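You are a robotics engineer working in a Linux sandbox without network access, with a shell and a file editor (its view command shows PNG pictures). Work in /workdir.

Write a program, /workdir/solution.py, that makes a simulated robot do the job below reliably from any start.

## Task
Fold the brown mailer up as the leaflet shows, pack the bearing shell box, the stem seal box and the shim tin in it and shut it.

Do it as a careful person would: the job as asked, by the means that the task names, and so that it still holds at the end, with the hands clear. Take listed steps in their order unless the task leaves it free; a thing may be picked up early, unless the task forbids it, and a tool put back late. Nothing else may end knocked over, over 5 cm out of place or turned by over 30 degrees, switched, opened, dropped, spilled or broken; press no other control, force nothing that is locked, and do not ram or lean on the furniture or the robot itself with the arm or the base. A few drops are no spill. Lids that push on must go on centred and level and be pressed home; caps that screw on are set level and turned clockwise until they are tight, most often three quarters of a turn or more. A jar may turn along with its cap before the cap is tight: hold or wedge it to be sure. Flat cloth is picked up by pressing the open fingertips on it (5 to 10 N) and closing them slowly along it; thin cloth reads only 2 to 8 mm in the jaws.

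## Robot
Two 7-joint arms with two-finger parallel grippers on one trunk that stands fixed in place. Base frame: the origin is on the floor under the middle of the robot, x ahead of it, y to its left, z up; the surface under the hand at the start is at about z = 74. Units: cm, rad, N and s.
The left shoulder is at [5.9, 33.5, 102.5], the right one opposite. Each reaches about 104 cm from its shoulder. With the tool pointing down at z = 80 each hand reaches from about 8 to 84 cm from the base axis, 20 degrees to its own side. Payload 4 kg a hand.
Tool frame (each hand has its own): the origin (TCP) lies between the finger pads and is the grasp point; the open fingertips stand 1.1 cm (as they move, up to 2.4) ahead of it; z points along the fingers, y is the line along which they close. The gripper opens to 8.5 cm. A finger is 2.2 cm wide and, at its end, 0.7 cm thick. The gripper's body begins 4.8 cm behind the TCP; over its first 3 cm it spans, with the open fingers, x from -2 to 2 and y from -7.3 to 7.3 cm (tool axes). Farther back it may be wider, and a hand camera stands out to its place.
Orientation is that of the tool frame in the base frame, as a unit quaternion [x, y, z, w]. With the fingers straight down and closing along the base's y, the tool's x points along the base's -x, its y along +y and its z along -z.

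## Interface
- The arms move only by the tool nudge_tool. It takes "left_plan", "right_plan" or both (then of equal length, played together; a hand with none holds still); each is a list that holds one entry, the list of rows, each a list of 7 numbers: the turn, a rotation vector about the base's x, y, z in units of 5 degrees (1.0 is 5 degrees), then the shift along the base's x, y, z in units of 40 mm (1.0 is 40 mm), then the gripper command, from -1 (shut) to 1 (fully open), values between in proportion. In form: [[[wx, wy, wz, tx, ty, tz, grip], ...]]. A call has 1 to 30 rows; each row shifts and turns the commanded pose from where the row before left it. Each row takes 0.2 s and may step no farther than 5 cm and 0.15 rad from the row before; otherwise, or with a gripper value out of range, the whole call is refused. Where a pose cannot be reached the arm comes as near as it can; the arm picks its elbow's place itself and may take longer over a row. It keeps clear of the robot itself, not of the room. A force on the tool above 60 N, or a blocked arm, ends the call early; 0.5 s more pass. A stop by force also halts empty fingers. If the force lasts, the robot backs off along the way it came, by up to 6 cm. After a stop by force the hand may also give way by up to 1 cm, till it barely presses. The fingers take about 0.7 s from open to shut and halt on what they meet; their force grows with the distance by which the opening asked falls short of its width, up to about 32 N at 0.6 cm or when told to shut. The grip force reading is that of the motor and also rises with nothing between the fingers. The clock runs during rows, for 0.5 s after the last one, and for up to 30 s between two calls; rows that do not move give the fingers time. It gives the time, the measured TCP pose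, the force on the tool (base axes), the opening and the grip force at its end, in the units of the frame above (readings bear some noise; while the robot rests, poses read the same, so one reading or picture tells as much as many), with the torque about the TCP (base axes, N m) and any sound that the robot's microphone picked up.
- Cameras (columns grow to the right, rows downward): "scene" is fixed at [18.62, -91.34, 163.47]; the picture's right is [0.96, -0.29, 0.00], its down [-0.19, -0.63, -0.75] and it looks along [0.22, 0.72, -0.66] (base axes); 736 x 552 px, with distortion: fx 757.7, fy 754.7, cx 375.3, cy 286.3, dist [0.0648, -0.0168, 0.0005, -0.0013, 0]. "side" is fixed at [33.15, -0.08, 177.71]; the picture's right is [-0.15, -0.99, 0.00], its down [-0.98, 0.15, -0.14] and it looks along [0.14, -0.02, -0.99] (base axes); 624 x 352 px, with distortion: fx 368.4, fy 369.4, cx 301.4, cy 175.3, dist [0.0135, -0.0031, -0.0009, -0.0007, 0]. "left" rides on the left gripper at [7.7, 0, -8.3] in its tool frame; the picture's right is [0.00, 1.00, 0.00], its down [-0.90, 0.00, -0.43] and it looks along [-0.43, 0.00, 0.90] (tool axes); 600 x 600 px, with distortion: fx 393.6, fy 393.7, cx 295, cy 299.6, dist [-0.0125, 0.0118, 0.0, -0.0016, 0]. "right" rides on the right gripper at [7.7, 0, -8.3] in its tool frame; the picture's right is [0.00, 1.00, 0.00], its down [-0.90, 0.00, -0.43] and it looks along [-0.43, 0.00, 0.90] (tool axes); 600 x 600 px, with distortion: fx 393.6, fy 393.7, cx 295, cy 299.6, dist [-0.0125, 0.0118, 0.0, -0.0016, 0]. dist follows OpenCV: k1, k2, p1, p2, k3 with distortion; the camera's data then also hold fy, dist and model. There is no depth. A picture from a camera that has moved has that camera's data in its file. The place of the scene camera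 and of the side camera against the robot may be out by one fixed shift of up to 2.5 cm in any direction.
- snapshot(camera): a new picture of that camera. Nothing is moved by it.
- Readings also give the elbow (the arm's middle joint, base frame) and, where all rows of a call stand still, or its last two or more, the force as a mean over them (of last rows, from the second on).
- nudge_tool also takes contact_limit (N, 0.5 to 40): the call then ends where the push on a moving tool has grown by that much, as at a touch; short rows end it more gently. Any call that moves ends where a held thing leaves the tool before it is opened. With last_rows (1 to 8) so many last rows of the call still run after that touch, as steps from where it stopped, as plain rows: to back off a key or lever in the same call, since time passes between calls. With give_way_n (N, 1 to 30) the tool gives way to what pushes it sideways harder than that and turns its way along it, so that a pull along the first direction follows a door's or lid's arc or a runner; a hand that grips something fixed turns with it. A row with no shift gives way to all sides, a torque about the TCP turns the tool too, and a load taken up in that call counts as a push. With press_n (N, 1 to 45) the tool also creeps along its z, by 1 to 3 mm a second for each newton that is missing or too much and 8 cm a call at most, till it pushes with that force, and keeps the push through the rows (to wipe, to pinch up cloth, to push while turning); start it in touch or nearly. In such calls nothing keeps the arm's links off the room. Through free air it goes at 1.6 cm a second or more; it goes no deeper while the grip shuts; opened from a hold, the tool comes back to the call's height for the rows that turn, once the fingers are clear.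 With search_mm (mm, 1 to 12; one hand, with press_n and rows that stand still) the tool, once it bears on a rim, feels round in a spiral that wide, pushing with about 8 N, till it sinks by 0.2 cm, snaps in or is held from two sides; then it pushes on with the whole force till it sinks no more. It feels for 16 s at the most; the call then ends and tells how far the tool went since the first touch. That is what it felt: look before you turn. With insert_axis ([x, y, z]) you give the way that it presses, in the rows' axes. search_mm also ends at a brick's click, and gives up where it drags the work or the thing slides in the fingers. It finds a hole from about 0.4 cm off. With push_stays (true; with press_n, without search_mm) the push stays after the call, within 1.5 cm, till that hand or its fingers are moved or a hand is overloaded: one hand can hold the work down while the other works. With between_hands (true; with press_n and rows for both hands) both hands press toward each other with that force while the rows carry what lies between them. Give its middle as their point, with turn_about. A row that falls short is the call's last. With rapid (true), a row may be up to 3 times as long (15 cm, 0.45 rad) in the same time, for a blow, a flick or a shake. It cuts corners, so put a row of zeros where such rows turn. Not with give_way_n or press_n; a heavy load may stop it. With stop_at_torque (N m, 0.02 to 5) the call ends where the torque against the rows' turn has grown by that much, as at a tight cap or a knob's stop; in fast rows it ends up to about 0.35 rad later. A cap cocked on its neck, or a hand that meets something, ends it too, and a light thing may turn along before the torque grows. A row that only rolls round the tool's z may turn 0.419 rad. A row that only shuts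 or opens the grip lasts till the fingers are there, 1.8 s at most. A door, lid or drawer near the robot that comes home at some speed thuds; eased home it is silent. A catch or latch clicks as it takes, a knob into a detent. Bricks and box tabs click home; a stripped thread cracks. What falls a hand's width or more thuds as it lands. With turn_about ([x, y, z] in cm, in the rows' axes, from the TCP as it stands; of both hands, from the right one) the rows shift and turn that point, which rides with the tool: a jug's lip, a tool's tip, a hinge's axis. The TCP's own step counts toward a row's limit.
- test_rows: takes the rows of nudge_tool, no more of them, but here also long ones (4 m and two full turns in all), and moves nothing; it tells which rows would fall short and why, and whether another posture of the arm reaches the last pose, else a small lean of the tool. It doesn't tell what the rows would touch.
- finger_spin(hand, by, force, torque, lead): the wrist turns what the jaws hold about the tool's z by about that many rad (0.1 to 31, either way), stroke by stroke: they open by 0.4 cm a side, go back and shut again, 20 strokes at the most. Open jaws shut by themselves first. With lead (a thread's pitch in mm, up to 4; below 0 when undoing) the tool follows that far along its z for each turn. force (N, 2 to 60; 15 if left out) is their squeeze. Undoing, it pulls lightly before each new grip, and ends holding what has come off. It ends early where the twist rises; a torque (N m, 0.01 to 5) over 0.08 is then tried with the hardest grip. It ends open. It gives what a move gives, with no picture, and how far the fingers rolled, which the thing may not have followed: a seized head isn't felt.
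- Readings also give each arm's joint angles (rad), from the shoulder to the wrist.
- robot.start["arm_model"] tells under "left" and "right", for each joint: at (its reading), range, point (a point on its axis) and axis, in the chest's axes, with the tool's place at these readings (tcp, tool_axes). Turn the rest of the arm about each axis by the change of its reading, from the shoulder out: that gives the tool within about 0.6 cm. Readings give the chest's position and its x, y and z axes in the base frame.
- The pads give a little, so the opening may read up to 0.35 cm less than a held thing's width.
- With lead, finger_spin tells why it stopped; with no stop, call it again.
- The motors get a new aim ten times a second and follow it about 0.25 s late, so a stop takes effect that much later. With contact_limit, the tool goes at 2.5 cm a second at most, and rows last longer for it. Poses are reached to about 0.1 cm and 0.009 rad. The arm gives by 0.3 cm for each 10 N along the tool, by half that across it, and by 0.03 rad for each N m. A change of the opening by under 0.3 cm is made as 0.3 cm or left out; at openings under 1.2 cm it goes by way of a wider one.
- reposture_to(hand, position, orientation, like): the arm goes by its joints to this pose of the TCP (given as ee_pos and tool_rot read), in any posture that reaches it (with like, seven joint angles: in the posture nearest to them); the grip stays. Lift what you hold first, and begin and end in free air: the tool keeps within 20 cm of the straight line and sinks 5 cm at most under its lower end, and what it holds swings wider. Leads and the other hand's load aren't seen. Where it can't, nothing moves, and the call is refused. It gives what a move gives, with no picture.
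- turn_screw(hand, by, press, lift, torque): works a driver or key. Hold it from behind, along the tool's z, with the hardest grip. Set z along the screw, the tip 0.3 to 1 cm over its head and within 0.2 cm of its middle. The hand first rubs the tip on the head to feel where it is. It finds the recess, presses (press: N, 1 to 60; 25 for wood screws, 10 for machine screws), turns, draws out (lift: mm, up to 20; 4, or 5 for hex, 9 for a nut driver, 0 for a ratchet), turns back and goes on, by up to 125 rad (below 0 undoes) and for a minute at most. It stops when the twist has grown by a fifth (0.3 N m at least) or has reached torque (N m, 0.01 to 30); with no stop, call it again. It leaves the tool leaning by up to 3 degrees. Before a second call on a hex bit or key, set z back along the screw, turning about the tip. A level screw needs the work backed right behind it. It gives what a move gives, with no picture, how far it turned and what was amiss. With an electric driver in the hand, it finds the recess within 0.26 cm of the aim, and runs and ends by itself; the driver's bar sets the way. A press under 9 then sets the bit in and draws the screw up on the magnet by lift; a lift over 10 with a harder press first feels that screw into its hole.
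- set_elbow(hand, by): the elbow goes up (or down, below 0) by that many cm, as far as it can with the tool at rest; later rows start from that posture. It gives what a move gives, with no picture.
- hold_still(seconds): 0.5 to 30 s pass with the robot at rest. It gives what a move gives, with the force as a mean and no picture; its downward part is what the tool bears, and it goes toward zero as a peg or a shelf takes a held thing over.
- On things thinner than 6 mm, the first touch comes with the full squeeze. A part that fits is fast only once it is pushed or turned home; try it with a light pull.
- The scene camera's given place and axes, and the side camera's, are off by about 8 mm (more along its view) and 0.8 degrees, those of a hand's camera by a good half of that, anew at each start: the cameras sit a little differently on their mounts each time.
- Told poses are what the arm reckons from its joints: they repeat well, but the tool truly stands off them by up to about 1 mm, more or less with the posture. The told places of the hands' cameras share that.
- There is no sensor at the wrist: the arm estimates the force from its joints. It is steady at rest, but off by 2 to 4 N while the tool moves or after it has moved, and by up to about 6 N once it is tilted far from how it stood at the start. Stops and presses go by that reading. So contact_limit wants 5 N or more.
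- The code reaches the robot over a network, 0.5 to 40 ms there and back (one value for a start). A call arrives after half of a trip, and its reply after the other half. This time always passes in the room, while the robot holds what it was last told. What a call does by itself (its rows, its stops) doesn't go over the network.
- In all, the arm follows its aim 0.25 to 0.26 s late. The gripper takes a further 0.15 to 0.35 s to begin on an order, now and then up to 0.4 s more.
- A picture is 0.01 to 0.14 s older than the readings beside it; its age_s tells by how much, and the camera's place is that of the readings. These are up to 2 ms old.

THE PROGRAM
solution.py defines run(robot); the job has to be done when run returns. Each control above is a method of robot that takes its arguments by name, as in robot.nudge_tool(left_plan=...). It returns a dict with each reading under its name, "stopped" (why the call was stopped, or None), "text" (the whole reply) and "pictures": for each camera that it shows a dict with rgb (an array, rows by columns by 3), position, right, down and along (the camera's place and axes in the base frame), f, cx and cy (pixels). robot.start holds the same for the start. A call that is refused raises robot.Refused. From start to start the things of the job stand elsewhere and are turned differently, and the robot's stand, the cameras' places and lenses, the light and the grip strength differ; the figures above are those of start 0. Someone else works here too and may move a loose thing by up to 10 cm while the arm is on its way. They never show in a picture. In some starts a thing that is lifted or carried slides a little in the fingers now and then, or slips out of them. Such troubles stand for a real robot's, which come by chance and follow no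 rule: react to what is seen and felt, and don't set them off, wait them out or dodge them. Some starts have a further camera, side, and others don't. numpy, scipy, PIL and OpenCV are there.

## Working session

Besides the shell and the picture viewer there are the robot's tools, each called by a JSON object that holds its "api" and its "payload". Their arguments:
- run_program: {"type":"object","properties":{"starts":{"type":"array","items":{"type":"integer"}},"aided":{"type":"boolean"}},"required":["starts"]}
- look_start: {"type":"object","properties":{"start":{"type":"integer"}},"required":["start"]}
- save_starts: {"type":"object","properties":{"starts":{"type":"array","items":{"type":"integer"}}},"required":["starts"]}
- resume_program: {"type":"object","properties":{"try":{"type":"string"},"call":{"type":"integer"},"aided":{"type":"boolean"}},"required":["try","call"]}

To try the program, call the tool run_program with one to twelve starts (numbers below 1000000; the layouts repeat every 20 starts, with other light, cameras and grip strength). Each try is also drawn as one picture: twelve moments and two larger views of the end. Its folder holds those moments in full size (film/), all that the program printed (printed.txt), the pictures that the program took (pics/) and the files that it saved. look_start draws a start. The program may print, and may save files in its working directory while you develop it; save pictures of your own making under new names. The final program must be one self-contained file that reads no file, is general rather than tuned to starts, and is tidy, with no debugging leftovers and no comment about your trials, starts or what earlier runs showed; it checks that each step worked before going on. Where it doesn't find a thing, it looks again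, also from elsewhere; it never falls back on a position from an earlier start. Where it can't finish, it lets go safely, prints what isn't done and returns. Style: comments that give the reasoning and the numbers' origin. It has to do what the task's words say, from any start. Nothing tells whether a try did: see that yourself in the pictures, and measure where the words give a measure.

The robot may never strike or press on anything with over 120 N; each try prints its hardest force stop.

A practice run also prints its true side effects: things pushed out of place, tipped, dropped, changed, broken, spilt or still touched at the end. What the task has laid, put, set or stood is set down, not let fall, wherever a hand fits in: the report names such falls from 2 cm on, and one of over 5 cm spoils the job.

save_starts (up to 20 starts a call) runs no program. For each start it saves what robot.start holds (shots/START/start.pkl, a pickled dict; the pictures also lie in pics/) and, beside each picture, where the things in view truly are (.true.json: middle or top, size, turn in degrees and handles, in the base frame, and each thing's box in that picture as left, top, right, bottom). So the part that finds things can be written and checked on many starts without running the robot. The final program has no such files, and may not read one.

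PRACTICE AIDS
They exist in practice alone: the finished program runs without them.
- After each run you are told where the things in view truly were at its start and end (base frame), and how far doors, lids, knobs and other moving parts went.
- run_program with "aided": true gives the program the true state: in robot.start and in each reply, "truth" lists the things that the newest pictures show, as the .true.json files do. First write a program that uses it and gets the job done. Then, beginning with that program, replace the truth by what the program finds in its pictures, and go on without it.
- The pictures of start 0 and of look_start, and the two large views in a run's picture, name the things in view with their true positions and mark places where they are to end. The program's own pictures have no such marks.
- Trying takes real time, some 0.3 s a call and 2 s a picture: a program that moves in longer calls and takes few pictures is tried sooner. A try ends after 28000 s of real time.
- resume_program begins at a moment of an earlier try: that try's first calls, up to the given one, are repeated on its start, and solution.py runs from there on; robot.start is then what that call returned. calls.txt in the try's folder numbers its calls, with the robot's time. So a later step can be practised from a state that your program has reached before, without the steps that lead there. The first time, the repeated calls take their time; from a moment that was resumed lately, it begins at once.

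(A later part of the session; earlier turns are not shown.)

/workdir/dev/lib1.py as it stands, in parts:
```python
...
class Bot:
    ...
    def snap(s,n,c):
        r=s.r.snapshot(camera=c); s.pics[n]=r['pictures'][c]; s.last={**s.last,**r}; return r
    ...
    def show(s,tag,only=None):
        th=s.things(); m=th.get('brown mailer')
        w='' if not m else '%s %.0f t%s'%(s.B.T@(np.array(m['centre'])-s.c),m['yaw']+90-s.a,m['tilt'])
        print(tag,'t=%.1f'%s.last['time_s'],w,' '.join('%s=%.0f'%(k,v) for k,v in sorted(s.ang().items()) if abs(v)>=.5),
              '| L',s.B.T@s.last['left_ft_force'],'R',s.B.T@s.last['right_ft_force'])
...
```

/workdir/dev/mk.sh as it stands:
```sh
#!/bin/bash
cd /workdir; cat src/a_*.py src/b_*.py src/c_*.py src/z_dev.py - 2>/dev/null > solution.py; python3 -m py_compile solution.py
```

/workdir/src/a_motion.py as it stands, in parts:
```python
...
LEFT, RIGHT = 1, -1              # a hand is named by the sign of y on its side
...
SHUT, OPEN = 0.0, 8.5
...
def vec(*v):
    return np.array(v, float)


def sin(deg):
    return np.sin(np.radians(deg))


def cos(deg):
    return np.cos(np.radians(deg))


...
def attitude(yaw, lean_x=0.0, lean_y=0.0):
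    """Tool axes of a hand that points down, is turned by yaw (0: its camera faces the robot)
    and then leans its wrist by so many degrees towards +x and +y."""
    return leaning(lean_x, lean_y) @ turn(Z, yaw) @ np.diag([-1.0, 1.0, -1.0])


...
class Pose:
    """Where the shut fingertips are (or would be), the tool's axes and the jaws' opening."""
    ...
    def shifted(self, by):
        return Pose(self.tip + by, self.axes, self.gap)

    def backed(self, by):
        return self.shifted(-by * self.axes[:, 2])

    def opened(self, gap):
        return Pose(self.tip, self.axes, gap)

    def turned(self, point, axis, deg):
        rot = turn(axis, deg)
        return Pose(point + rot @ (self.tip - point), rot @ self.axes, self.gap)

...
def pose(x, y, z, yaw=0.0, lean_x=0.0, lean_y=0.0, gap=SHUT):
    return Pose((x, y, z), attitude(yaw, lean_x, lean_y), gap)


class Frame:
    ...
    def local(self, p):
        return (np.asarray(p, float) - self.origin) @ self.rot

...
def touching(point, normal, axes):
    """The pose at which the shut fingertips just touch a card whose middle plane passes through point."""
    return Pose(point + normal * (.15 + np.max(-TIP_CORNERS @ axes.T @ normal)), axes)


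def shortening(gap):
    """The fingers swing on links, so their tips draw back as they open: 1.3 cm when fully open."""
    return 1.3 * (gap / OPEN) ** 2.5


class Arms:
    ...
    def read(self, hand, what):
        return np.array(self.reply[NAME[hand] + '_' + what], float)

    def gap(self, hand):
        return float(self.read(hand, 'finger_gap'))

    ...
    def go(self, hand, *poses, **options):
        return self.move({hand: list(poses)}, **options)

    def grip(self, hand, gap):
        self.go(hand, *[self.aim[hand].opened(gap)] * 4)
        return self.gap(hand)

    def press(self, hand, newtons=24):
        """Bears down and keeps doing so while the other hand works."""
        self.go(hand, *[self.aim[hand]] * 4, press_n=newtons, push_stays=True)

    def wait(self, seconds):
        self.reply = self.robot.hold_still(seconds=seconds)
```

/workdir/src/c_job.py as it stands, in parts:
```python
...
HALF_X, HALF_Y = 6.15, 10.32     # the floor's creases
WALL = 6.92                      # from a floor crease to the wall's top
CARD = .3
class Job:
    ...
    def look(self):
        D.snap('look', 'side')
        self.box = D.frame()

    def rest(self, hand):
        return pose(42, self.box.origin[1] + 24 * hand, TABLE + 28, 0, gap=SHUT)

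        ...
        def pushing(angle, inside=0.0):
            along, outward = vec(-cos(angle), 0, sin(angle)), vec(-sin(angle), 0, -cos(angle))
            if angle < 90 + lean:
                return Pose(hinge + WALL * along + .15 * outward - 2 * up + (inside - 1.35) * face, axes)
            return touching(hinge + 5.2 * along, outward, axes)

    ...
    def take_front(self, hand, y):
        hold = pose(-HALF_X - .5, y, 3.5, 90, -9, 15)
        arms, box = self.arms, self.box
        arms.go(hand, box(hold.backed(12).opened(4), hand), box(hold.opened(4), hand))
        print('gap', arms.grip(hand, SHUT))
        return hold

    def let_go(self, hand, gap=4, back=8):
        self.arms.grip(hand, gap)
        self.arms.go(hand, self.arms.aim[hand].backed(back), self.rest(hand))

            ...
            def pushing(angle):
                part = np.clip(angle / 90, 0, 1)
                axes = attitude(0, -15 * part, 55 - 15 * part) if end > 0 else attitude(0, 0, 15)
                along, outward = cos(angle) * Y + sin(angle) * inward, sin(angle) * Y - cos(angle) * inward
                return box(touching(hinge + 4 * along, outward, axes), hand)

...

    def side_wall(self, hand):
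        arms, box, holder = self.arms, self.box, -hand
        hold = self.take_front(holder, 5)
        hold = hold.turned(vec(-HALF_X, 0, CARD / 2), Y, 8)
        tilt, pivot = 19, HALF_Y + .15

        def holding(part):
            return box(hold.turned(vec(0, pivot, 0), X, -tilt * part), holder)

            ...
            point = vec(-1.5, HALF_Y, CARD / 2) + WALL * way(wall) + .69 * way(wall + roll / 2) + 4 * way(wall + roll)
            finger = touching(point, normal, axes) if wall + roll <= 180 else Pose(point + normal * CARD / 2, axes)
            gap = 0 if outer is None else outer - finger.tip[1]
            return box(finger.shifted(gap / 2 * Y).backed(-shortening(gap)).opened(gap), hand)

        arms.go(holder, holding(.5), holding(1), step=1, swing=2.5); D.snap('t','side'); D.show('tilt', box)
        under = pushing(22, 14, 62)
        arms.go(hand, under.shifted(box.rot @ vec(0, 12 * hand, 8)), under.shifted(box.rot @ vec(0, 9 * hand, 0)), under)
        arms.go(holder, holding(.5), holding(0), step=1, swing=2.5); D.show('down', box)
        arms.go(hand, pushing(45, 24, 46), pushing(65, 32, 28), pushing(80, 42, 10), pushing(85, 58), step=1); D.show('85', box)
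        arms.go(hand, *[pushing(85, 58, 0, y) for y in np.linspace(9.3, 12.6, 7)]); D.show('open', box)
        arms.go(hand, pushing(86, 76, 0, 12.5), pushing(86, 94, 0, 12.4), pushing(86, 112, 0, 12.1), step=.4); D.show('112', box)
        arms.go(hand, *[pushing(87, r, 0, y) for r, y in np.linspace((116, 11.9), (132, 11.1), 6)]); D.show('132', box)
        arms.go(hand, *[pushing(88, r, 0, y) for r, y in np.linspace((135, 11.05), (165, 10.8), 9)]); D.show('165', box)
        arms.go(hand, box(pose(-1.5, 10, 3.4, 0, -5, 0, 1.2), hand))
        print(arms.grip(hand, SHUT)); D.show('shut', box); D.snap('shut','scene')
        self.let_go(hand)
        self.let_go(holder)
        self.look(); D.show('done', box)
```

{"api": "resume_program", "payload": {"try": "031_start8", "call": 93, "aided": true}}

```text
start 8: the program ran to its end; ended at 259 s after 24 calls; force stops 0; side effects: none; picture: runs/036_start8/film.png
truly, at the start (base frame, cm): brown mailer middle [49.3, 3.4, 74.1], turned -88.0 degrees; bearing shell box middle [43.7, -29.4, 74.8], turned -174.0 degrees; brown mailer inside top [49.7, 3.4, 74.3], turned -88.0 degrees; stem seal box middle [58.2, 35.8, 74.8], turned 175.0 degrees; shim tin middle [72.9, -16.8, 74.8], turned -79.0 degrees; brown mailer right inner wall middle [50.0, -17.9, 74.2], turned to 0.0 degrees (shut 90.0, open 0.0); brown mailer right wall top middle [49.8, -14.2, 74.2], turned to 0.0 degrees (shut 90.0, open 0.0); brown mailer right outer wall middle [49.7, -10.4, 74.1], turned to -0.0 degrees (shut 90.0, open 0.0); brown mailer right front ear middle [40.2, -9.7, 74.2], turned to -0.0 degrees (shut 90.0, open 0.0); brown mailer left inner wall middle [48.6, 24.7, 74.1], turned to 0.0 degrees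 (shut 90.0, open 0.0); brown mailer left wall top middle [48.7, 21.0, 74.1], turned to 0.0 degrees (shut 90.0, open 0.0); brown mailer left outer wall middle [48.8, 17.2, 74.1], turned to -0.0 degrees (shut 90.0, open 0.0); brown mailer right back ear middle [59.2, -9.1, 74.1], turned to 0.0 degrees (shut 90.0, open 0.0); brown mailer left back ear middle [58.3, 16.4, 74.1], turned to 0.0 degrees (shut 90.0, open 0.0); brown mailer left front ear middle [39.4, 15.8, 74.1], turned to -0.0 degrees (shut 90.0, open 0.0); brown mailer left lid wing middle [68.0, 15.8, 74.1], turned to 0.0 degrees (shut 90.0, open 0.0)
truly, at the end (base frame, cm): brown mailer middle [47.0, 1.4, 74.1], turned -97.0 degrees; bearing shell box middle [43.7, -29.4, 74.8], turned -174.0 degrees; brown mailer inside top [47.4, 1.3, 74.3], turned -97.0 degrees; stem seal box middle [58.2, 35.8, 74.8], turned 175.0 degrees; shim tin middle [72.9, -16.8, 74.8], turned -79.0 degrees; brown mailer right lid wing middle [53.4, -11.3, 87.0], turned to 1.2 degrees (shut 90.0, open 0.0); brown mailer left lid wing middle [56.5, 12.0, 87.0], turned to 0.0 degrees (shut 90.0, open 0.0); brown mailer left inner wall middle [48.5, 12.8, 81.6], turned to 67.6 degrees (shut 90.0, open 0.0); brown mailer left wall top middle [48.9, 15.9, 79.9], turned to 37.2 degrees (shut 90.0, open 0.0); brown mailer tuck flap middle [56.2, 0.2, 95.9], turned to -0.0 degrees (shut 90.0, open 0.0); brown mailer right inner wall middle [44.2, -19.7, 75.3], turned to 0.3 degrees (shut 90.0, open 0.0); brown mailer left front ear middle [44.4, 11.8, 77.8], turned to 89.4 degrees (shut 90.0, open 0.0); brown mailer right front ear middle [41.8, -8.3, 77.8], turned to 85.1 degrees (shut 90.0, open 0.0); brown mailer right wall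 top middle [44.7, -16.0, 74.9], turned to 0.5 degrees (shut 90.0, open 0.0); brown mailer right back ear middle [49.5, -9.3, 77.8], turned to 85.1 degrees (shut 90.0, open 0.0); brown mailer left outer wall middle [48.6, 13.8, 76.9], turned to 51.3 degrees (shut 90.0, open 0.0)
truly, parts that move: brown mailer right inner wall turns from 90 (shut) to 0 (open) degrees: 0 at the start, 0 to 0.3 on the way, 0.3 at the end; brown mailer right wall top turns from 90 (shut) to 0 (open) degrees: 0 at the start, 0 to 0.5 on the way, 0.5 at the end; brown mailer right outer wall turns from 90 (shut) to 0 (open) degrees: -0 at the start, -0 to 6.1 on the way, 5.9 at the end; brown mailer right front ear turns from 90 (shut) to 0 (open) degrees: -0 at the start, -0 to 85.1 on the way, 85.1 at the end; brown mailer left inner wall turns from 90 (shut) to 0 (open) degrees: 0 at the start, 0 to 119.5 on the way, 67.6 at the end; brown mailer left wall top turns from 90 (shut) to 0 (open) degrees: 0 at the start, 0 to 69.1 on the way, 37.2 at the end; brown mailer left outer wall turns from 90 (shut) to 0 (open) degrees: -0 at the start, -0 to 90.3 on the way, 51.3 at the end; brown mailer right back ear turns from 90 (shut) to 0 (open) degrees: 0 at the start, 0 to 85.3 on the way, 85.1 at the end
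start t=239 [0.  0.  0.2] 0 t0 B=81 F=89 lbe=89 lfe=90 li=102 lo=89 lt=60 rbe=85 rfe=85 ro=6 | L [-1 -1  2] R [ 1  2 -1]
  note: stopped in row 9 (left hand): the held thing left the tool; the commanded pose is now the measured one
lean t=242 [ 0.61 -0.03  0.2 ] -1 t1 B=82 F=87 lbe=90 lfe=90 li=119 lo=90 lt=57 rbe=85 rfe=85 ro=6 | L [ 0  0 -1] R [1 2 0]
z2.3 g1.19 t=243 [ 0.61 -0.03  0.2 ] -2 t0 B=82 F=88 lbe=90 lfe=90 li=120 lo=90 lt=58 rbe=85 rfe=85 ro=6 | L [ 0 -2 -2] R [1 1 0]
z2.0 g1.19 t=244 [ 0.62 -0.13  0.2 ] -1 t0 B=82 F=88 lbe=90 lfe=90 li=119 lo=90 lt=58 rbe=85 rfe=85 ro=6 | L [-1 -1  2] R [ 1  1 -1]
z1.8 g1.19 t=245 [ 0.62 -0.13  0.2 ] -1 t0 B=82 F=88 lbe=90 lfe=90 li=116 lo=90 lt=61 rbe=85 rfe=85 ro=6 | L [-3  0  5] R [ 1  1 -1]
z1.6 g1.19 t=245 [ 0.62 -0.13  0.2 ] -2 t0 B=82 F=88 lbe=90 lfe=90 li=114 lo=90 lt=64 rbe=85 rfe=85 ro=6 | L [-4  0 10] R [ 2  1 -1]
z1.4 g1.19 t=246 [ 0.62 -0.13  0.2 ] -2 t0 B=83 F=88 lbe=90 lfe=90 li=111 lo=90 lt=66 rbe=85 rfe=85 ro=6 | L [-4  1 12] R [ 1  0 -1]
z1.2 g1.19 t=247 [ 0.62 -0.13  0.2 ] -2 t0 B=83 F=88 lbe=90 lfe=90 li=109 lo=90 lt=69 rbe=85 rfe=85 ro=6 | L [-4  0 16] R [ 2  1 -1]
z1.0 g1.19 t=248 [ 0.62 -0.13  0.2 ] -2 t0 B=83 F=88 lbe=90 lfe=90 li=108 lo=90 lt=69 rbe=85 rfe=85 ro=6 | L [-4  1 18] R [ 2  1 -1]
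end t=259 [ 0.61 -0.03  0.1 ] -1 t0 B=82 F=82 lfe=89 li=68 lo=51 lt=37 rbe=85 rfe=85 | L [-2  0 -1] R [2 1 0]
```

```bash
cd /workdir && dev/mk.sh <<'E'
def test(j):
    j.look(); arms,box=j.arms,j.box; D.show('start',box)
    arms.grip(RIGHT,3); D.snap('a','side'); D.show('free',box)
    e=lambda x,z: box(pose(x,10,z,90,-20,15,0),RIGHT)
    arms.go(RIGHT,arms.aim[RIGHT].backed(7),e(3,11))
    for x,z in ((3,7.3),(2.7,7),(2.4,6.8),(2.1,6.6),(1.8,6.4),(1.6,6.2)):
        arms.go(RIGHT,e(x,z),step=.5); D.snap('a','side'); D.snap('b','right'); D.show('z%.1f'%z,box)
    for g in (1.5,1.1,.8,0):
        arms.go(LEFT,box(pose(-2,10.6-max(g,1.1)/2,3.4,0,-5,0,g))); arms.grip(LEFT,g); D.snap('a','side'); D.show('gap %.2f %.0f'%(arms.gap(LEFT),arms.read(LEFT,'finger_force')),box)
    D.snap('c','left');D.snap('d','scene')
    j.let_go(LEFT); j.let_go(RIGHT); j.look(); D.show('end',box)
E
```

```text
(no output)
```

{"api": "resume_program", "payload": {"try": "031_start8", "call": 93, "aided": true}}

```text
start 8: the program ran to its end; ended at 271 s after 41 calls; force stops 0; side effects: none; picture: runs/037_start8/film.png
truly, at the start (base frame, cm): brown mailer middle [49.3, 3.4, 74.1], turned -88.0 degrees; bearing shell box middle [43.7, -29.4, 74.8], turned -174.0 degrees; brown mailer inside top [49.7, 3.4, 74.3], turned -88.0 degrees; stem seal box middle [58.2, 35.8, 74.8], turned 175.0 degrees; shim tin middle [72.9, -16.8, 74.8], turned -79.0 degrees; brown mailer right inner wall middle [50.0, -17.9, 74.2], turned to 0.0 degrees (shut 90.0, open 0.0); brown mailer right wall top middle [49.8, -14.2, 74.2], turned to 0.0 degrees (shut 90.0, open 0.0); brown mailer right outer wall middle [49.7, -10.4, 74.1], turned to -0.0 degrees (shut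 90.0, open 0.0); brown mailer right front ear middle [40.2, -9.7, 74.2], turned to -0.0 degrees (shut 90.0, open 0.0); brown mailer left inner wall middle [48.6, 24.7, 74.1], turned to 0.0 degrees (shut 90.0, open 0.0); brown mailer left wall top middle [48.7, 21.0, 74.1], turned to 0.0 degrees (shut 90.0, open 0.0); brown mailer left outer wall middle [48.8, 17.2, 74.1], turned to -0.0 degrees (shut 90.0, open 0.0); brown mailer right back ear middle [59.2, -9.1, 74.1], turned to 0.0 degrees (shut 90.0, open 0.0); brown mailer left back ear middle [58.3, 16.4, 74.1], turned to 0.0 degrees (shut 90.0, open 0.0); brown mailer left front ear middle [39.4, 15.8, 74.1], turned to -0.0 degrees (shut 90.0, open 0.0); brown mailer left lid wing middle [68.0, 15.8, 74.1], turned to 0.0 degrees (shut 90.0, open 0.0)
truly, at the end (base frame, cm): brown mailer middle [46.1, 2.7, 74.1], turned -96.0 degrees; bearing shell box middle [43.7, -29.4, 74.8], turned -174.0 degrees; brown mailer inside top [46.5, 2.7, 74.3], turned -96.0 degrees; stem seal box middle [58.2, 35.8, 74.8], turned 175.0 degrees; shim tin middle [72.9, -16.8, 74.8], turned -79.0 degrees; brown mailer right lid wing middle [52.8, -9.8, 87.0], turned to 1.2 degrees (shut 90.0, open 0.0); brown mailer left lid wing middle [55.2, 13.7, 87.0], turned to 0.0 degrees (shut 90.0, open 0.0); brown mailer left inner wall middle [47.2, 14.2, 81.5], turned to 70.5 degrees (shut 90.0, open 0.0); brown mailer left wall top middle [47.6, 17.3, 79.9], turned to 36.1 degrees (shut 90.0, open 0.0); brown mailer tuck flap middle [55.3, 1.8, 95.9], turned to -0.0 degrees (shut 90.0, open 0.0); brown mailer left front ear middle [43.2, 13.2, 77.8], turned to 87.1 degrees (shut 90.0, open 0.0); brown mailer right inner wall middle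 [44.0, -18.4, 75.2], turned to 0.3 degrees (shut 90.0, open 0.0); brown mailer left outer wall middle [47.3, 15.2, 76.9], turned to 51.3 degrees (shut 90.0, open 0.0); brown mailer right wall top middle [44.4, -14.7, 74.8], turned to 0.5 degrees (shut 90.0, open 0.0); brown mailer right front ear middle [41.2, -7.1, 77.8], turned to 84.9 degrees (shut 90.0, open 0.0); brown mailer right back ear middle [49.0, -7.8, 77.8], turned to 85.7 degrees (shut 90.0, open 0.0)
truly, parts that move: brown mailer right inner wall turns from 90 (shut) to 0 (open) degrees: 0 at the start, 0 to 0.3 on the way, 0.3 at the end; brown mailer right wall top turns from 90 (shut) to 0 (open) degrees: 0 at the start, 0 to 0.5 on the way, 0.5 at the end; brown mailer right outer wall turns from 90 (shut) to 0 (open) degrees: -0 at the start, -0 to 6.1 on the way, 5.1 at the end; brown mailer right front ear turns from 90 (shut) to 0 (open) degrees: -0 at the start, -0 to 85.1 on the way, 84.9 at the end; brown mailer left inner wall turns from 90 (shut) to 0 (open) degrees: 0 at the start, 0 to 119.4 on the way, 70.5 at the end; brown mailer left wall top turns from 90 (shut) to 0 (open) degrees: 0 at the start, 0 to 60.4 on the way, 36.1 at the end; brown mailer left outer wall turns from 90 (shut) to 0 (open) degrees: -0 at the start, -0 to 90.4 on the way, 51.3 at the end; brown mailer right back ear turns from 90 (shut) to 0 (open) degrees: 0 at the start, 0 to 85.7 on the way, 85.7 at the end
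start t=239 [0.  0.  0.2] 0 t0 B=81 F=89 lbe=89 lfe=90 li=102 lo=89 lt=60 rbe=85 rfe=85 ro=6 | L [-1 -1  2] R [ 1  2 -1]
free t=241 [-0.02  0.2   0.1 ] -1 t0 B=81 F=82 lbe=89 lfe=90 li=100 lo=89 lt=60 rbe=85 rfe=85 ro=6 | L [0 2 1] R [1 0 0]
z7.3 t=245 [-0.02  0.2   0.1 ] 0 t0 B=81 F=82 lbe=89 lfe=90 li=100 lo=89 lt=60 rbe=85 rfe=85 ro=6 | L [-1  2  1] R [ 2 -1  2]
z7.0 t=246 [-0.02  0.2   0.1 ] 0 t0 B=81 F=82 lbe=89 lfe=89 li=100 lo=89 lt=60 rbe=85 rfe=85 ro=6 | L [-1  1  0] R [2 0 1]
z6.8 t=246 [-0.02  0.2   0.1 ] 0 t0 B=81 F=82 lbe=89 lfe=89 li=100 lo=89 lt=60 rbe=85 rfe=85 ro=6 | L [-1  2  0] R [1 1 1]
z6.6 t=247 [-0.02  0.2   0.1 ] 0 t0 B=81 F=82 lbe=89 lfe=89 li=100 lo=89 lt=60 rbe=85 rfe=85 ro=6 | L [-1  1  0] R [1 0 0]
z6.4 t=248 [-0.02  0.2   0.1 ] 0 t0 B=81 F=82 lbe=89 lfe=89 li=100 lo=89 lt=60 rbe=85 rfe=85 ro=6 | L [-1  2  1] R [1 0 0]
z6.2 t=249 [-0.02  0.2   0.1 ] 0 t0 B=82 F=82 lbe=89 lfe=89 li=100 lo=89 lt=60 rbe=85 rfe=85 ro=6 | L [-1  2  0] R [1 1 1]
gap 1.60 2 t=253 [-0.01  0.1   0.1 ] 0 t0 B=82 F=82 lbe=90 lfe=90 li=111 lo=90 lt=58 rbe=86 rfe=85 ro=5 | L [-2  1  0] R [1 0 1]
gap 1.05 2 t=255 [0.  0.  0.1] 0 t0 B=83 F=82 lbe=90 lfe=90 li=118 lo=90 lt=59 rbe=86 rfe=85 ro=5 | L [-1 -1  0] R [1 0 0]
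gap 0.95 3 t=258 [0.  0.  0.1] 0 t0 B=83 F=82 lbe=90 lfe=90 li=119 lo=90 lt=60 rbe=86 rfe=85 ro=5 | L [-2 -1  0] R [1 0 0]
gap 0.92 22 t=260 [0.  0.  0.2] 0 t0 B=83 F=82 lbe=90 lfe=90 li=119 lo=90 lt=60 rbe=86 rfe=85 ro=5 | L [-2 -1  0] R [1 0 0]
end t=271 [-0.43  1.16  0.1 ] 0 t0 B=82 F=82 lfe=87 li=70 lo=51 lt=36 rbe=86 rfe=85 | L [-2  1 -1] R [ 0  0 -1]
```

```bash
cd /workdir && dev/mk.sh <<'E'
def test(j):
    j.look(); arms,box=j.arms,j.box; D.show('start',box)
    arms.grip(RIGHT,3); D.snap('a','side'); D.show('free',box)
    e=lambda x,z: box(pose(x,10,z,90,-20,15,0),RIGHT)
    arms.go(RIGHT,arms.aim[RIGHT].backed(7),e(2,11))
    for x,z in ((2,6.4),(1.8,6),(1.6,5.7),(1.4,5.4),(1.2,5.1),(1,4.8)):
        arms.go(RIGHT,e(x,z),step=.5); D.snap('a','side'); D.snap('b','right'); D.show('z%.1f'%z,box)
    for g in (1.5,1.1,.8,0):
        arms.go(LEFT,box(pose(-2,10.6-max(g,1.1)/2,3.4,0,-5,0,g))); arms.grip(LEFT,g); D.snap('a','side'); D.show('gap %.2f %.0f'%(arms.gap(LEFT),arms.read(LEFT,'finger_force')),box)
    w=lambda x,z,l,g: box(pose(x,10.55-g/2,z,0,l,0,g))
    arms.grip(LEFT,1.2)
    arms.go(LEFT,w(-1,3.4,-8,1.2),w(1,3,-18,1.2),w(3,2.8,-35,1.2),step=1,swing=4); D.snap('a','side'); D.show('lean',box)
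    for z in (2.0,1.8,1.6,1.4,1.2,1.0):
        arms.go(LEFT,w(3,z,-35,1.2),step=.2); D.snap('a','side'); D.show('z%.1f g%.2f'%(z,arms.gap(LEFT)),box)
    j.let_go(LEFT); j.let_go(RIGHT); j.look(); D.show('end',box)
E
```

```text
(no output)
```

{"api": "resume_program", "payload": {"try": "031_start8", "call": 93, "aided": true}}

```text
start 8: the program ran to its end; ended at 286 s after 54 calls; force stops 0; side effects: none; picture: runs/038_start8/film.png
truly, at the start (base frame, cm): brown mailer middle [49.3, 3.4, 74.1], turned -88.0 degrees; bearing shell box middle [43.7, -29.4, 74.8], turned -174.0 degrees; brown mailer inside top [49.7, 3.4, 74.3], turned -88.0 degrees; stem seal box middle [58.2, 35.8, 74.8], turned 175.0 degrees; shim tin middle [72.9, -16.8, 74.8], turned -79.0 degrees; brown mailer right inner wall middle [50.0, -17.9, 74.2], turned to 0.0 degrees (shut 90.0, open 0.0); brown mailer right wall top middle [49.8, -14.2, 74.2], turned to 0.0 degrees (shut 90.0, open 0.0); brown mailer right outer wall middle [49.7, -10.4, 74.1], turned to -0.0 degrees (shut 90.0, open 0.0); brown mailer right front ear middle [40.2, -9.7, 74.2], turned to -0.0 degrees (shut 90.0, open 0.0); brown mailer left inner wall middle [48.6, 24.7, 74.1], turned to 0.0 degrees (shut 90.0, open 0.0); brown mailer left wall top middle [48.7, 21.0, 74.1], turned to 0.0 degrees (shut 90.0, open 0.0); brown mailer left outer wall middle [48.8, 17.2, 74.1], turned to -0.0 degrees (shut 90.0, open 0.0); brown mailer right back ear middle [59.2, -9.1, 74.1], turned to 0.0 degrees (shut 90.0, open 0.0); brown mailer left back ear middle [58.3, 16.4, 74.1], turned to 0.0 degrees (shut 90.0, open 0.0); brown mailer left front ear middle [39.4, 15.8, 74.1],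 turned to -0.0 degrees (shut 90.0, open 0.0); brown mailer left lid wing middle [68.0, 15.8, 74.1], turned to 0.0 degrees (shut 90.0, open 0.0)
truly, at the end (base frame, cm): brown mailer middle [46.2, 3.6, 74.1], turned -92.0 degrees; bearing shell box middle [43.7, -29.4, 74.8], turned -174.0 degrees; brown mailer inside top [46.6, 3.6, 74.3], turned -92.0 degrees; stem seal box middle [58.2, 35.8, 74.8], turned 175.0 degrees; shim tin middle [72.9, -16.8, 74.8], turned -79.0 degrees; brown mailer left lid wing middle [54.0, 15.1, 87.0], turned to -1.5 degrees (shut 90.0, open 0.0); brown mailer right lid wing middle [53.0, -8.4, 87.0], turned to 1.1 degrees (shut 90.0, open 0.0); brown mailer left inner wall middle [46.6, 15.1, 81.4], turned to 71.7 degrees (shut 90.0, open 0.0); brown mailer left wall top middle [46.7, 18.3, 79.9], turned to 36.2 degrees (shut 90.0, open 0.0); brown mailer tuck flap middle [54.3, 3.3, 96.0], turned to -0.0 degrees (shut 90.0, open 0.0); brown mailer left front ear middle [42.7, 13.9, 77.8], turned to 86.6 degrees (shut 90.0, open 0.0); brown mailer left outer wall middle [46.7, 16.1, 76.9], turned to 51.5 degrees (shut 90.0, open 0.0); brown mailer right inner wall middle [45.4, -17.6, 75.3], turned to 0.2 degrees (shut 90.0, open 0.0); brown mailer lid middle [53.5, 3.4, 87.0], turned to -0.2 degrees (shut 90.0, open 0.0); brown mailer right wall top middle [45.5, -13.9, 74.9], turned to 0.4 degrees (shut 90.0, open 0.0); brown mailer right front ear middle [41.9, -6.5, 77.8], turned to 83.8 degrees (shut 90.0, open 0.0)
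truly, parts that move: brown mailer right inner wall turns from 90 (shut) to 0 (open) degrees: 0 at the start, 0 to 0.2 on the way, 0.2 at the end; brown mailer right wall top turns from 90 (shut) to 0 (open) degrees: 0 at the start, 0 to 0.5 on the way, 0.4 at the end; brown mailer right outer wall turns from 90 (shut) to 0 (open) degrees: -0 at the start, -0 to 6.1 on the way, 5.7 at the end; brown mailer right front ear turns from 90 (shut) to 0 (open) degrees: -0 at the start, -0 to 85.1 on the way, 83.8 at the end; brown mailer left inner wall turns from 90 (shut) to 0 (open) degrees: 0 at the start, 0 to 119.6 on the way, 71.7 at the end; brown mailer left wall top turns from 90 (shut) to 0 (open) degrees: 0 at the start, 0 to 62.8 on the way, 36.2 at the end; brown mailer left outer wall turns from 90 (shut) to 0 (open) degrees: -0 at the start, -0 to 90.4 on the way, 51.5 at the end; brown mailer right back ear turns from 90 (shut) to 0 (open) degrees: 0 at the start, 0 to 89 on the way, 82.2 at the end
 0.2   0.1 ] -1 t0 B=81 F=82 lbe=89 lfe=90 li=100 lo=89 lt=60 rbe=85 rfe=85 ro=6 | L [0 2 1] R [1 0 0]
z6.4 t=245 [-0.02  0.2   0.1 ] 0 t0 B=81 F=82 lbe=89 lfe=89 li=100 lo=89 lt=60 rbe=85 rfe=85 ro=6 | L [-1  2  1] R [1 0 2]
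z6.0 t=246 [0.18 0.22 0.1 ] 0 t0 B=87 F=82 lbe=89 lfe=89 li=100 lo=89 lt=60 rbe=84 rfe=85 ro=6 | L [-1  1  1] R [ 2 -1  2]
z5.7 t=247 [0.18 0.22 0.1 ] 1 t0 B=90 F=82 lbe=90 lfe=89 li=100 lo=89 lt=60 rbe=84 rfe=85 ro=5 | L [-1  1  0] R [1 0 2]
z5.4 t=248 [0.28 0.23 0.1 ] 1 t0 B=91 F=82 lbe=90 lfe=89 li=100 lo=89 lt=60 rbe=84 rfe=85 ro=5 | L [-1  1  0] R [ 2 -1  4]
z5.1 t=248 [0.28 0.23 0.2 ] 1 t0 B=91 F=82 lbe=90 lfe=89 li=100 lo=89 lt=60 rbe=86 rfe=85 ro=5 | L [-1  1  0] R [0 0 8]
z4.8 t=249 [0.28 0.23 0.1 ] 1 t0 B=91 F=82 lbe=90 lfe=89 li=100 lo=89 lt=60 rbe=88 rfe=85 ro=5 | L [-1  1  0] R [ 0  0 11]
gap 1.56 3 t=252 [0.28 0.23 0.2 ] 1 t0 B=91 F=82 lbe=90 lfe=90 li=110 lo=90 lt=60 rbe=88 rfe=85 ro=5 | L [-1  2  0] R [-1  0 11]
  note: stopped in row 1 (left hand): the held thing left the tool; the commanded pose is now the measured one
gap 0.99 2 t=256 [0.18 0.22 0.1 ] 1 t0 B=91 F=82 lbe=90 lfe=90 li=119 lo=90 lt=60 lw=-2 rbe=88 rfe=85 ro=5 | L [0 1 0] R [0 0 2]
gap 0.95 11 t=259 [0.19 0.12 0.2 ] 1 t0 B=91 F=82 lbe=90 lfe=90 li=119 lo=90 lt=60 lw=-2 rbe=89 rfe=85 ro=5 | L [ 0  2 -1] R [1 0 2]
gap 0.95 10 t=265 [0.19 0.12 0.2 ] 1 t0 B=91 F=82 lbe=90 lfe=90 li=119 lo=90 lt=60 lw=-2 rbe=89 rfe=85 ro=5 | L [ 0  1 -1] R [0 0 2]
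lean t=269 [ 2.14 -0.27  0.1 ] -8 t0 B=91 F=82 lbe=90 lfe=90 li=120 lo=90 lt=60 rbe=88 rfe=84 ro=5 | L [-2  5  3] R [ 4 -1  3]
z2.0 g1.39 t=270 [ 2.14 -0.27  0.1 ] -8 t0 B=91 F=82 lbe=90 lfe=90 li=119 lo=90 lt=61 rbe=88 rfe=85 ro=5 | L [-3  5 15] R [ 4 -1  2]
z1.8 g1.39 t=271 [ 2.14 -0.27  0.1 ] -8 t0 B=91 F=82 lbe=90 lfe=90 li=119 lo=90 lt=61 rbe=88 rfe=85 ro=5 | L [-4  6 19] R [ 4 -1  2]
z1.6 g1.39 t=272 [ 2.14 -0.27  0.1 ] -8 t0 B=91 F=82 lbe=90 lfe=90 li=119 lo=90 lt=61 rbe=88 rfe=85 ro=5 | L [-4  7 24] R [ 4 -2  2]
z1.4 g1.50 t=273 [ 2.14 -0.27  0.1 ] -8 t0 B=91 F=82 lbe=90 lfe=90 li=119 lo=90 lt=61 rbe=88 rfe=85 ro=5 | L [-2  7 22] R [ 3 -1  3]
z1.2 g1.50 t=274 [ 2.05 -0.38  0.1 ] -7 t0 B=91 F=82 lbe=90 lfe=90 li=117 lo=90 lt=62 rbe=88 rfe=85 ro=5 | L [-4  6 19] R [4 0 4]
z1.0 g1.50 t=275 [ 2.05 -0.38  0.1 ] -7 t0 B=91 F=82 lbe=90 lfe=90 li=117 lo=90 lt=63 rbe=88 rfe=85 ro=5 | L [-5  7 24] R [ 4 -1  3]
end t=286 [-0.42  2.07  0.1 ] 4 t0 B=85 F=82 lbe=83 lfe=87 li=72 lo=52 lt=36 lw=-2 | L [-3  0  0] R [1 0 0]
```

```bash
cd /workdir && python3 - <<'E'
s=open('src/c_job.py').read()
s=s.replace("""D.show('down', box)
        arms.go(hand, pushing(45""","""D.show('down', box)
        arms.grip(holder, 3)
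        notch = box(pose(.45, 10, 5.8, 90, -8, 15, 3), holder)
        arms.go(holder, arms.aim[holder].backed(7), notch.backed(5), notch)
        arms.press(holder, 14); D.show('notch', box); print(box.local(arms.aim[holder].tip))
        arms.go(hand, pushing(45""")
open('src/c_job.py','w').write(s)
E
dev/mk.sh <<'E'
def test(j):
    j.look(); arms,box=j.arms,j.box; D.show('start',box)
    j.side_wall(LEFT)
E
```

```text
(no output)
```

{"api": "resume_program", "payload": {"try": "029_start8", "call": 81, "aided": true}}

```text
start 8: the program ran to its end; ended at 257 s after 23 calls; force stops 0; side effects: none; picture: runs/039_start8/film.png
truly, at the start (base frame, cm): brown mailer middle [49.3, 3.4, 74.1], turned -88.0 degrees; bearing shell box middle [43.7, -29.4, 74.8], turned -174.0 degrees; brown mailer inside top [49.7, 3.4, 74.3], turned -88.0 degrees; stem seal box middle [58.2, 35.8, 74.8], turned 175.0 degrees; shim tin middle [72.9, -16.8, 74.8], turned -79.0 degrees; brown mailer right inner wall middle [50.0, -17.9, 74.2], turned to 0.0 degrees (shut 90.0, open 0.0); brown mailer right wall top middle [49.8, -14.2, 74.2], turned to 0.0 degrees (shut 90.0, open 0.0); brown mailer right outer wall middle [49.7, -10.4, 74.1], turned to -0.0 degrees (shut 90.0, open 0.0); brown mailer right front ear middle [40.2, -9.7, 74.2], turned to -0.0 degrees (shut 90.0, open 0.0); brown mailer left inner wall middle [48.6, 24.7, 74.1], turned to 0.0 degrees (shut 90.0, open 0.0); brown mailer left wall top middle [48.7, 21.0, 74.1], turned to 0.0 degrees (shut 90.0, open 0.0); brown mailer left outer wall middle [48.8, 17.2, 74.1], turned to -0.0 degrees (shut 90.0, open 0.0); brown mailer right back ear middle [59.2, -9.1, 74.1], turned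 to 0.0 degrees (shut 90.0, open 0.0); brown mailer left back ear middle [58.3, 16.4, 74.1], turned to 0.0 degrees (shut 90.0, open 0.0); brown mailer left front ear middle [39.4, 15.8, 74.1], turned to -0.0 degrees (shut 90.0, open 0.0); brown mailer left lid wing middle [68.0, 15.8, 74.1], turned to 0.0 degrees (shut 90.0, open 0.0)
truly, at the end (base frame, cm): brown mailer middle [45.7, -16.5, 74.1], turned -93.0 degrees; bearing shell box middle [43.7, -43.6, 74.8], turned 177.0 degrees; brown mailer inside top [46.1, -16.5, 74.3], turned -93.0 degrees; stem seal box middle [58.2, 35.8, 74.8], turned 175.0 degrees; shim tin middle [72.9, -16.8, 74.8], turned -79.0 degrees; brown mailer tuck flap middle [56.3, -17.0, 95.7], turned to -0.0 degrees (shut 90.0, open 0.0); brown mailer lid middle [54.5, -16.9, 86.8], turned to 0.2 degrees (shut 90.0, open 0.0); brown mailer right lid wing middle [53.8, -28.7, 86.8], turned to 1.2 degrees (shut 90.0, open 0.0); brown mailer right front ear middle [41.3, -26.5, 77.8], turned to 84.9 degrees (shut 90.0, open 0.0); brown mailer front wall middle [39.1, -16.1, 77.5], turned to 81.6 degrees (shut 90.0, open 0.0); brown mailer right back ear middle [49.3, -26.9, 78.0], turned to 85.1 degrees (shut 90.0, open 0.0); brown mailer left lid wing middle [55.1, -5.1, 86.8], turned to 0.0 degrees (shut 90.0, open 0.0); brown mailer back wall middle [52.6, -16.8, 77.5], turned to 78.3 degrees (shut 90.0, open 0.0); brown mailer left front ear middle [42.4, -6.1, 77.8], turned to 85.5 degrees (shut 90.0, open 0.0); brown mailer right outer wall middle [45.0, -30.2, 74.4], turned to 3.7 degrees (shut 90.0, open 0.0); brown mailer left back ear middle [50.4, -6.3, 78.0], turned to 82.3 degrees (shut 90.0, open 0.0)
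truly, parts that move: brown mailer right inner wall turns from 90 (shut) to 0 (open) degrees: 0 at the start, 0 to 0.3 on the way, 0.3 at the end; brown mailer right wall top turns from 90 (shut) to 0 (open) degrees: 0 at the start, 0 to 0.5 on the way, 0.5 at the end; brown mailer right outer wall turns from 90 (shut) to 0 (open) degrees: -0 at the start, -0 to 18.1 on the way, 3.7 at the end; brown mailer right front ear turns from 90 (shut) to 0 (open) degrees: -0 at the start, -0 to 85.5 on the way, 84.9 at the end; brown mailer left inner wall turns from 90 (shut) to 0 (open) degrees: 0 at the start, 0 to 8.6 on the way, 1 at the end; brown mailer left wall top turns from 90 (shut) to 0 (open) degrees: 0 at the start, 0 to 9.3 on the way, 0.9 at the end; brown mailer left outer wall turns from 90 (shut) to 0 (open) degrees: -0 at the start, -0 to 35.1 on the way, 13.1 at the end; brown mailer right back ear turns from 90 (shut) to 0 (open) degrees: 0 at the start, 0 to 85.6 on the way, 85.1 at the end
start t=210 [0.  0.  0.1] 0 t0 B=85 F=75 lfe=89 rbe=86 rfe=86 | L [-1  1 -1] R [0 2 0]
gap 0.27
tilt t=219 [ 0.27 -0.78  3.4 ] -2 t18 B=81 F=90 lbe=82 lfe=89 rbe=85 rfe=85 ro=18 | L [-1  1  0] R [1 0 2]
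  LOW ELBOW left [21.3, 70.59, 91.29]
  LOW ELBOW left [21.3, 70.59, 91.29]
down t=225 [ 0.31 -0.07  0.2 ] -1 t0 B=80 F=89 lbe=82 lfe=89 li=6 lo=21 lt=7 rbe=85 rfe=85 ro=6 | L [-2  1  0] R [0 0 1]
  LOW ELBOW left [21.3, 70.59, 91.29]
  LOW ELBOW left [21.3, 70.59, 91.29]
  LOW ELBOW left [21.3, 70.59, 91.29]
notch t=230 [ 0.44 -1.57  1.3 ] -1 t6 B=80 F=82 li=2 lo=8 lt=2 rbe=85 rfe=85 ro=6 | L [-2  1  0] R [1 0 1]
[ 0.74 -9.32  3.78]
85 t=234 [  1.02 -12.86   1.4 ] 1 t7 B=79 F=82 lbe=82 lfe=89 li=9 lo=35 lt=9 rbe=85 rfe=85 | L [0 1 0] R [1 1 1]
open t=236 [  1.04 -14.16   1.3 ] 2 t6 B=79 F=82 lbe=82 lfe=89 li=6 lo=32 lt=7 rbe=85 rfe=85 | L [ 0  1 -1] R [2 1 2]
112 t=239 [  1.14 -17.57   0.3 ] 2 t1 B=78 F=82 lbe=82 lfe=89 li=5 lo=26 lt=6 rbe=85 rfe=85 | L [-1  2  1] R [2 1 1]
132 t=241 [  1.16 -17.87   0.2 ] 2 t0 B=78 F=82 lbe=82 lfe=88 li=4 lo=22 lt=4 rbe=85 rfe=85 | L [0 1 1] R [2 1 1]
165 t=243 [  1.18 -18.07   0.1 ] 2 t0 B=78 F=82 lbe=82 lfe=86 lo=13 rbe=85 rfe=85 | L [-1 -2 -1] R [2 1 1]
0.0
shut t=246 [  1.18 -18.07   0.1 ] 2 t0 B=78 F=82 lbe=82 lfe=86 lo=13 rbe=85 rfe=85 | L [-1 -2 -1] R [2 1 1]
done t=257 [  1.18 -18.07   0.1 ] 2 t0 B=78 F=82 lbe=82 lfe=86 rbe=85 rfe=85 ro=4 | L [-1  0 -1] R [1 2 1]
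```

```bash
cd /workdir && python3 - <<'E'
s=open('src/c_job.py').read()
i=s.index('    def side_wall')
s=s[:i]+'''    def on_side_wall(self, hand, wall, roll, lean=0.0, outer=None):
        """The inner finger touches the inner wall 4 cm from its crease; the outer one is at y = outer."""
        def way(angle):
            return vec(0, cos(angle), sin(angle))
        axes, normal = attitude(0, -5, lean), way(wall + roll - 90)
        point = vec(-1, HALF_Y, CARD / 2) + WALL * way(wall) + .69 * way(wall + roll / 2) + 4 * way(wall + roll)
        finger = touching(point, normal, axes) if wall + roll <= 180 else Pose(point + normal * CARD / 2, axes)
        gap = 0 if outer is None else outer - finger.tip[1]
        return self.box(finger.shifted(gap / 2 * Y).backed(-shortening(gap)).opened(gap), hand)

    def raise_side(self, hand):
        arms, box, holder = self.arms, self.box, -hand
        hold = self.take_front(holder, 5)
        hold = hold.turned(vec(-HALF_X, 0, CARD / 2), Y, 8)
        tilt, pivot = 19, HALF_Y + .15

        def holding(part):
            return box(hold.turned(vec(0, pivot, 0), X, -tilt * part), holder)

        arms.go(holder, holding(.5), holding(1), step=1, swing=2.5); D.snap('t','side'); D.show('tilt', box)
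        path = [self.on_side_wall(hand, *p) for p in ((22, 14, 62), (45, 24, 46), (65, 32, 35), (85, 40, 30))]
        under = path[0]
        arms.go(hand, under.shifted(box.rot @ vec(0, 12 * hand, 8)), under.shifted(box.rot @ vec(0, 9 * hand, 0)), under)
        arms.go(holder, holding(.5), holding(0), step=1, swing=2.5); D.show('down', box)
        arms.go(hand, *path[1:], step=1.2); D.show('85', box)
        arms.wait(2)
        arms.go(hand, path[2], path[1], path[1].backed(8), self.rest(hand), step=2)
        self.let_go(holder)
        self.look(); D.show('raised', box)

    def roll_side(self, hand, first):
        arms, box, holder = self.arms, self.box, -hand
        if first:
            notch = [box(pose(.3, 10, z, 90, -6, 10, gap), holder) for z, gap in np.linspace((7, 6), (5.5, 3), 6)]
            arms.go(holder, notch[0].backed(10), notch[0])
            arms.go(holder, *notch[1:], step=.15)
            arms.press(holder, 14)
        else:
            hold = pose(-.5, 4, CARD, 0, 0, 10)
            arms.go(holder, box(hold.backed(12), holder), box(hold.backed(.5), holder))
            arms.press(holder)
        D.snap('t','side'); D.show('hold', box); print(box.local(arms.aim[holder].tip))
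        pushing = lambda *p: self.on_side_wall(hand, *p)
        arms.go(hand, pushing(35, 15, 40).backed(8), pushing(35, 15, 40))
        arms.go(hand, pushing(50, 24, 35), pushing(65, 32, 28), pushing(80, 42, 10), pushing(85, 58), step=1); D.show('85', box)
        arms.go(hand, *[pushing(85, 58, 0, y) for y in np.linspace(9.3, 12.6, 7)]); D.show('open', box)
        arms.go(hand, pushing(86, 76, 0, 12.5), pushing(86, 94, 0, 12.4), pushing(86, 112, 0, 12.1), step=.4); D.show('112', box)
        arms.go(hand, *[pushing(87, r, 0, y) for r, y in np.linspace((116, 11.9), (132, 11.1), 6)]); D.show('132', box)
        arms.go(hand, *[pushing(88, r, 0, y) for r, y in np.linspace((135, 11.05), (165, 10.8), 9)]); D.show('165', box)
        arms.go(hand, box(pose(-1, 10, 3.4, 0, -5, 0, 1.2), hand))
        print(arms.grip(hand, SHUT)); D.show('shut', box); D.snap('shut','scene')
        self.let_go(hand)
        arms.go(holder, arms.aim[holder].backed(10), self.rest(holder))
        self.look(); D.show('done', box)
'''
open('src/c_job.py','w').write(s)
E
dev/mk.sh <<'E'
def test(j):
    j.look(); D.show('start',j.box)
    j.raise_side(LEFT); j.raise_side(RIGHT); j.roll_side(LEFT,True)
E
```

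```text
(no output)
```

{"api": "resume_program", "payload": {"try": "029_start8", "call": 81, "aided": true}}

```text
start 8: the program ran to its end; ended at 318 s after 43 calls; force stops 0; side effects: none; picture: runs/040_start8/film.png
truly, at the start (base frame, cm): brown mailer middle [49.3, 3.4, 74.1], turned -88.0 degrees; bearing shell box middle [43.7, -29.4, 74.8], turned -174.0 degrees; brown mailer inside top [49.7, 3.4, 74.3], turned -88.0 degrees; stem seal box middle [58.2, 35.8, 74.8], turned 175.0 degrees; shim tin middle [72.9, -16.8, 74.8], turned -79.0 degrees; brown mailer right inner wall middle [50.0, -17.9, 74.2], turned to 0.0 degrees (shut 90.0, open 0.0); brown mailer right wall top middle [49.8, -14.2, 74.2], turned to 0.0 degrees (shut 90.0, open 0.0); brown mailer right outer wall middle [49.7, -10.4, 74.1], turned to -0.0 degrees (shut 90.0, open 0.0); brown mailer right front ear middle [40.2, -9.7, 74.2], turned to -0.0 degrees (shut 90.0, open 0.0); brown mailer left inner wall middle [48.6, 24.7, 74.1], turned to 0.0 degrees (shut 90.0, open 0.0); brown mailer left wall top middle [48.7, 21.0, 74.1], turned to 0.0 degrees (shut 90.0, open 0.0); brown mailer left outer wall middle [48.8, 17.2, 74.1], turned to -0.0 degrees (shut 90.0, open 0.0); brown mailer right back ear middle [59.2, -9.1, 74.1], turned to 0.0 degrees (shut 90.0, open 0.0); brown mailer left back ear middle [58.3, 16.4, 74.1], turned to 0.0 degrees (shut 90.0, open 0.0); brown mailer left front ear middle [39.4, 15.8, 74.1], turned to -0.0 degrees (shut 90.0, open 0.0); brown mailer left lid wing middle [68.0, 15.8, 74.1], turned to 0.0 degrees (shut 90.0, open 0.0)
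truly, at the end (base frame, cm): brown mailer middle [46.6, 1.5, 74.1], turned -95.0 degrees; bearing shell box middle [43.7, -29.4, 74.8], turned -174.0 degrees; brown mailer inside top [47.0, 1.5, 74.3], turned -95.0 degrees; stem seal box middle [58.2, 35.8, 74.8], turned 175.0 degrees; shim tin middle [72.9, -16.8, 74.8], turned -79.0 degrees; brown mailer right inner wall middle [45.0, -16.5, 82.0], turned to 1.3 degrees (shut 90.0, open 0.0); brown mailer right lid wing middle [53.0, -10.9, 87.0], turned to -0.9 degrees (shut 90.0, open 0.0); brown mailer left inner wall middle [47.9, 15.2, 83.4], turned to 8.0 degrees (shut 90.0, open 0.0); brown mailer left lid wing middle [55.2, 12.5, 87.0], turned to -1.4 degrees (shut 90.0, open 0.0); brown mailer right wall top middle [45.2, -13.9, 79.2], turned to 1.2 degrees (shut 90.0, open 0.0); brown mailer left wall top middle [48.0, 16.1, 79.8], turned to 46.3 degrees (shut 90.0, open 0.0); brown mailer tuck flap middle [55.1, 0.7, 96.0], turned to -0.0 degrees (shut 90.0, open 0.0); brown mailer right front ear middle [41.8, -8.3, 77.8], turned to 85.5 degrees (shut 90.0, open 0.0); brown mailer right outer wall middle [45.4, -11.3, 76.6], turned to 44.5 degrees (shut 90.0, open 0.0); brown mailer left front ear middle [43.7, 11.8, 77.8], turned to 89.5 degrees (shut 90.0, open 0.0); brown mailer right back ear middle [49.4, -9.0, 77.7], turned to 85.7 degrees (shut 90.0, open 0.0)
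truly, parts that move: brown mailer right inner wall turns from 90 (shut) to 0 (open) degrees: 0 at the start, 0 to 10.9 on the way, 1.3 at the end; brown mailer right wall top turns from 90 (shut) to 0 (open) degrees: 0 at the start, 0 to 13.1 on the way, 1.2 at the end; brown mailer right outer wall turns from 90 (shut) to 0 (open) degrees: -0 at the start, -0 to 90.4 on the way, 44.5 at the end; brown mailer right front ear turns from 90 (shut) to 0 (open) degrees: -0 at the start, -0 to 90.1 on the way, 85.5 at the end; brown mailer left inner wall turns from 90 (shut) to 0 (open) degrees: 0 at the start, 0 to 22.1 on the way, 8 at the end; brown mailer left wall top turns from 90 (shut) to 0 (open) degrees: 0 at the start, 0 to 80 on the way, 46.3 at the end; brown mailer left outer wall turns from 90 (shut) to 0 (open) degrees: -0 at the start, -0 to 90.4 on the way, 75.4 at the end; brown mailer right back ear turns from 90 (shut) to 0 (open) degrees: 0 at the start, 0 to 90.7 on the way, 85.7 at the end
start t=210 [0.  0.  0.1] 0 t0 B=85 F=75 lfe=89 rbe=86 rfe=86 | L [-1  1 -1] R [0 2 0]
gap 0.27
tilt t=219 [ 0.28 -0.88  3.5 ] -2 t18 B=81 F=90 lbe=82 lfe=89 rbe=85 rfe=85 ro=18 | L [-1  0 -1] R [0 0 0]
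  LOW ELBOW left [21.71, 70.6, 91.8]
  LOW ELBOW left [21.6, 70.6, 91.8]
down t=224 [ 0.32 -0.17  0.2 ] -2 t0 B=80 F=89 lbe=82 lfe=89 li=6 lo=20 lt=7 rbe=85 rfe=85 ro=6 | L [-1  2 -1] R [2 0 0]
85 t=228 [ 0.33 -0.27  0.2 ] -2 t0 B=79 F=89 lbe=90 lfe=90 li=10 lo=90 lt=12 rbe=85 rfe=85 ro=6 | L [-2  3  2] R [ 1 -2  0]
raised t=240 [ 0.32 -0.17  0.1 ] -2 t0 B=79 F=82 lfe=89 lo=46 rbe=85 rfe=85 | L [-1 -1  0] R [1 0 0]
gap 0.27
tilt t=248 [0.22 0.73 3.5 ] 2 t19 B=78 F=89 lbe=82 lfe=89 lo=46 rbe=85 rfe=85 | L [-1  0  1] R [0 0 0]
  LOW ELBOW right [16.4, -71.7, 89.69]
  LOW ELBOW right [16.29, -71.81, 89.7]
down t=254 [0.19 0.12 0.2 ] 2 t0 B=78 F=89 lbe=82 lfe=89 lo=45 rfe=85 ri=6 ro=22 rt=6 | L [-2  0  1] R [ 1 -1 -2]
85 t=257 [0.19 0.12 0.2 ] 2 t0 B=77 F=89 lbe=82 lfe=89 lo=45 rbe=91 rfe=90 ri=11 ro=90 rt=13 | L [-2  2  1] R [ 0 -3  0]
raised t=270 [0.19 0.12 0.1 ] 2 t0 F=82 lfe=89 lo=45 rfe=86 ro=46 | L [0 1 0] R [1 0 0]
hold t=279 [0.  0.  0.1] 0 t0 B=91 F=92 Lid=-2 lbe=88 rbe=88 rfe=88 ro=45 | L [ 0  1 -1] R [ 1 -1  8]
[ 0.51 -9.81  5.35]
85 t=285 [0.  0.  0.2] 0 t0 B=92 F=92 lfe=90 li=18 lo=90 lt=25 lw=-4 rbe=89 rfe=89 ro=45 | L [-1  3  0] R [ 1 -2 13]
open t=287 [0.  0.  0.1] 0 t0 B=92 F=92 lfe=90 li=16 lo=90 lt=28 lw=-3 rbe=90 rfe=89 ro=45 | L [0 1 2] R [ 1 -3 13]
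112 t=291 [0.  0.  0.1] 0 t0 B=91 F=92 lbe=90 lfe=90 li=21 lo=89 lt=71 rbe=90 rfe=89 ro=45 | L [-1 -3 12] R [ 1 -2 14]
132 t=292 [0.  0.  0.1] 0 t0 B=91 F=92 lbe=90 lfe=90 li=22 lo=89 lt=71 rbe=90 rfe=89 ro=45 | L [-2 -8 20] R [ 1 -2 15]
  note: stopped in row 9 (left hand): the held thing left the tool; the commanded pose is now the measured one
165 t=295 [0.  0.  0.1] 0 t0 B=92 F=92 lbe=89 lfe=90 li=18 lo=85 lt=78 rbe=90 rfe=89 ro=45 | L [-2  1  4] R [ 1 -2 14]
  note: stopped in row 1 (left hand): the held thing left the tool; the commanded pose is now the measured one
5.07
shut t=303 [0.  0.  0.1] 0 t0 B=92 F=92 lbe=89 lfe=90 li=18 lo=83 lt=80 rbe=90 rfe=89 ro=45 | L [-3 -1  5] R [ 1 -2 14]
  note: stopped in row 3 (left hand): the held thing left the tool; the commanded pose is now the measured one
done t=318 [0.  0.  0.1] 0 t0 B=85 F=82 lfe=90 li=8 lt=46 rbe=86 rfe=86 ro=44 | L [1 0 0] R [0 0 0]
```

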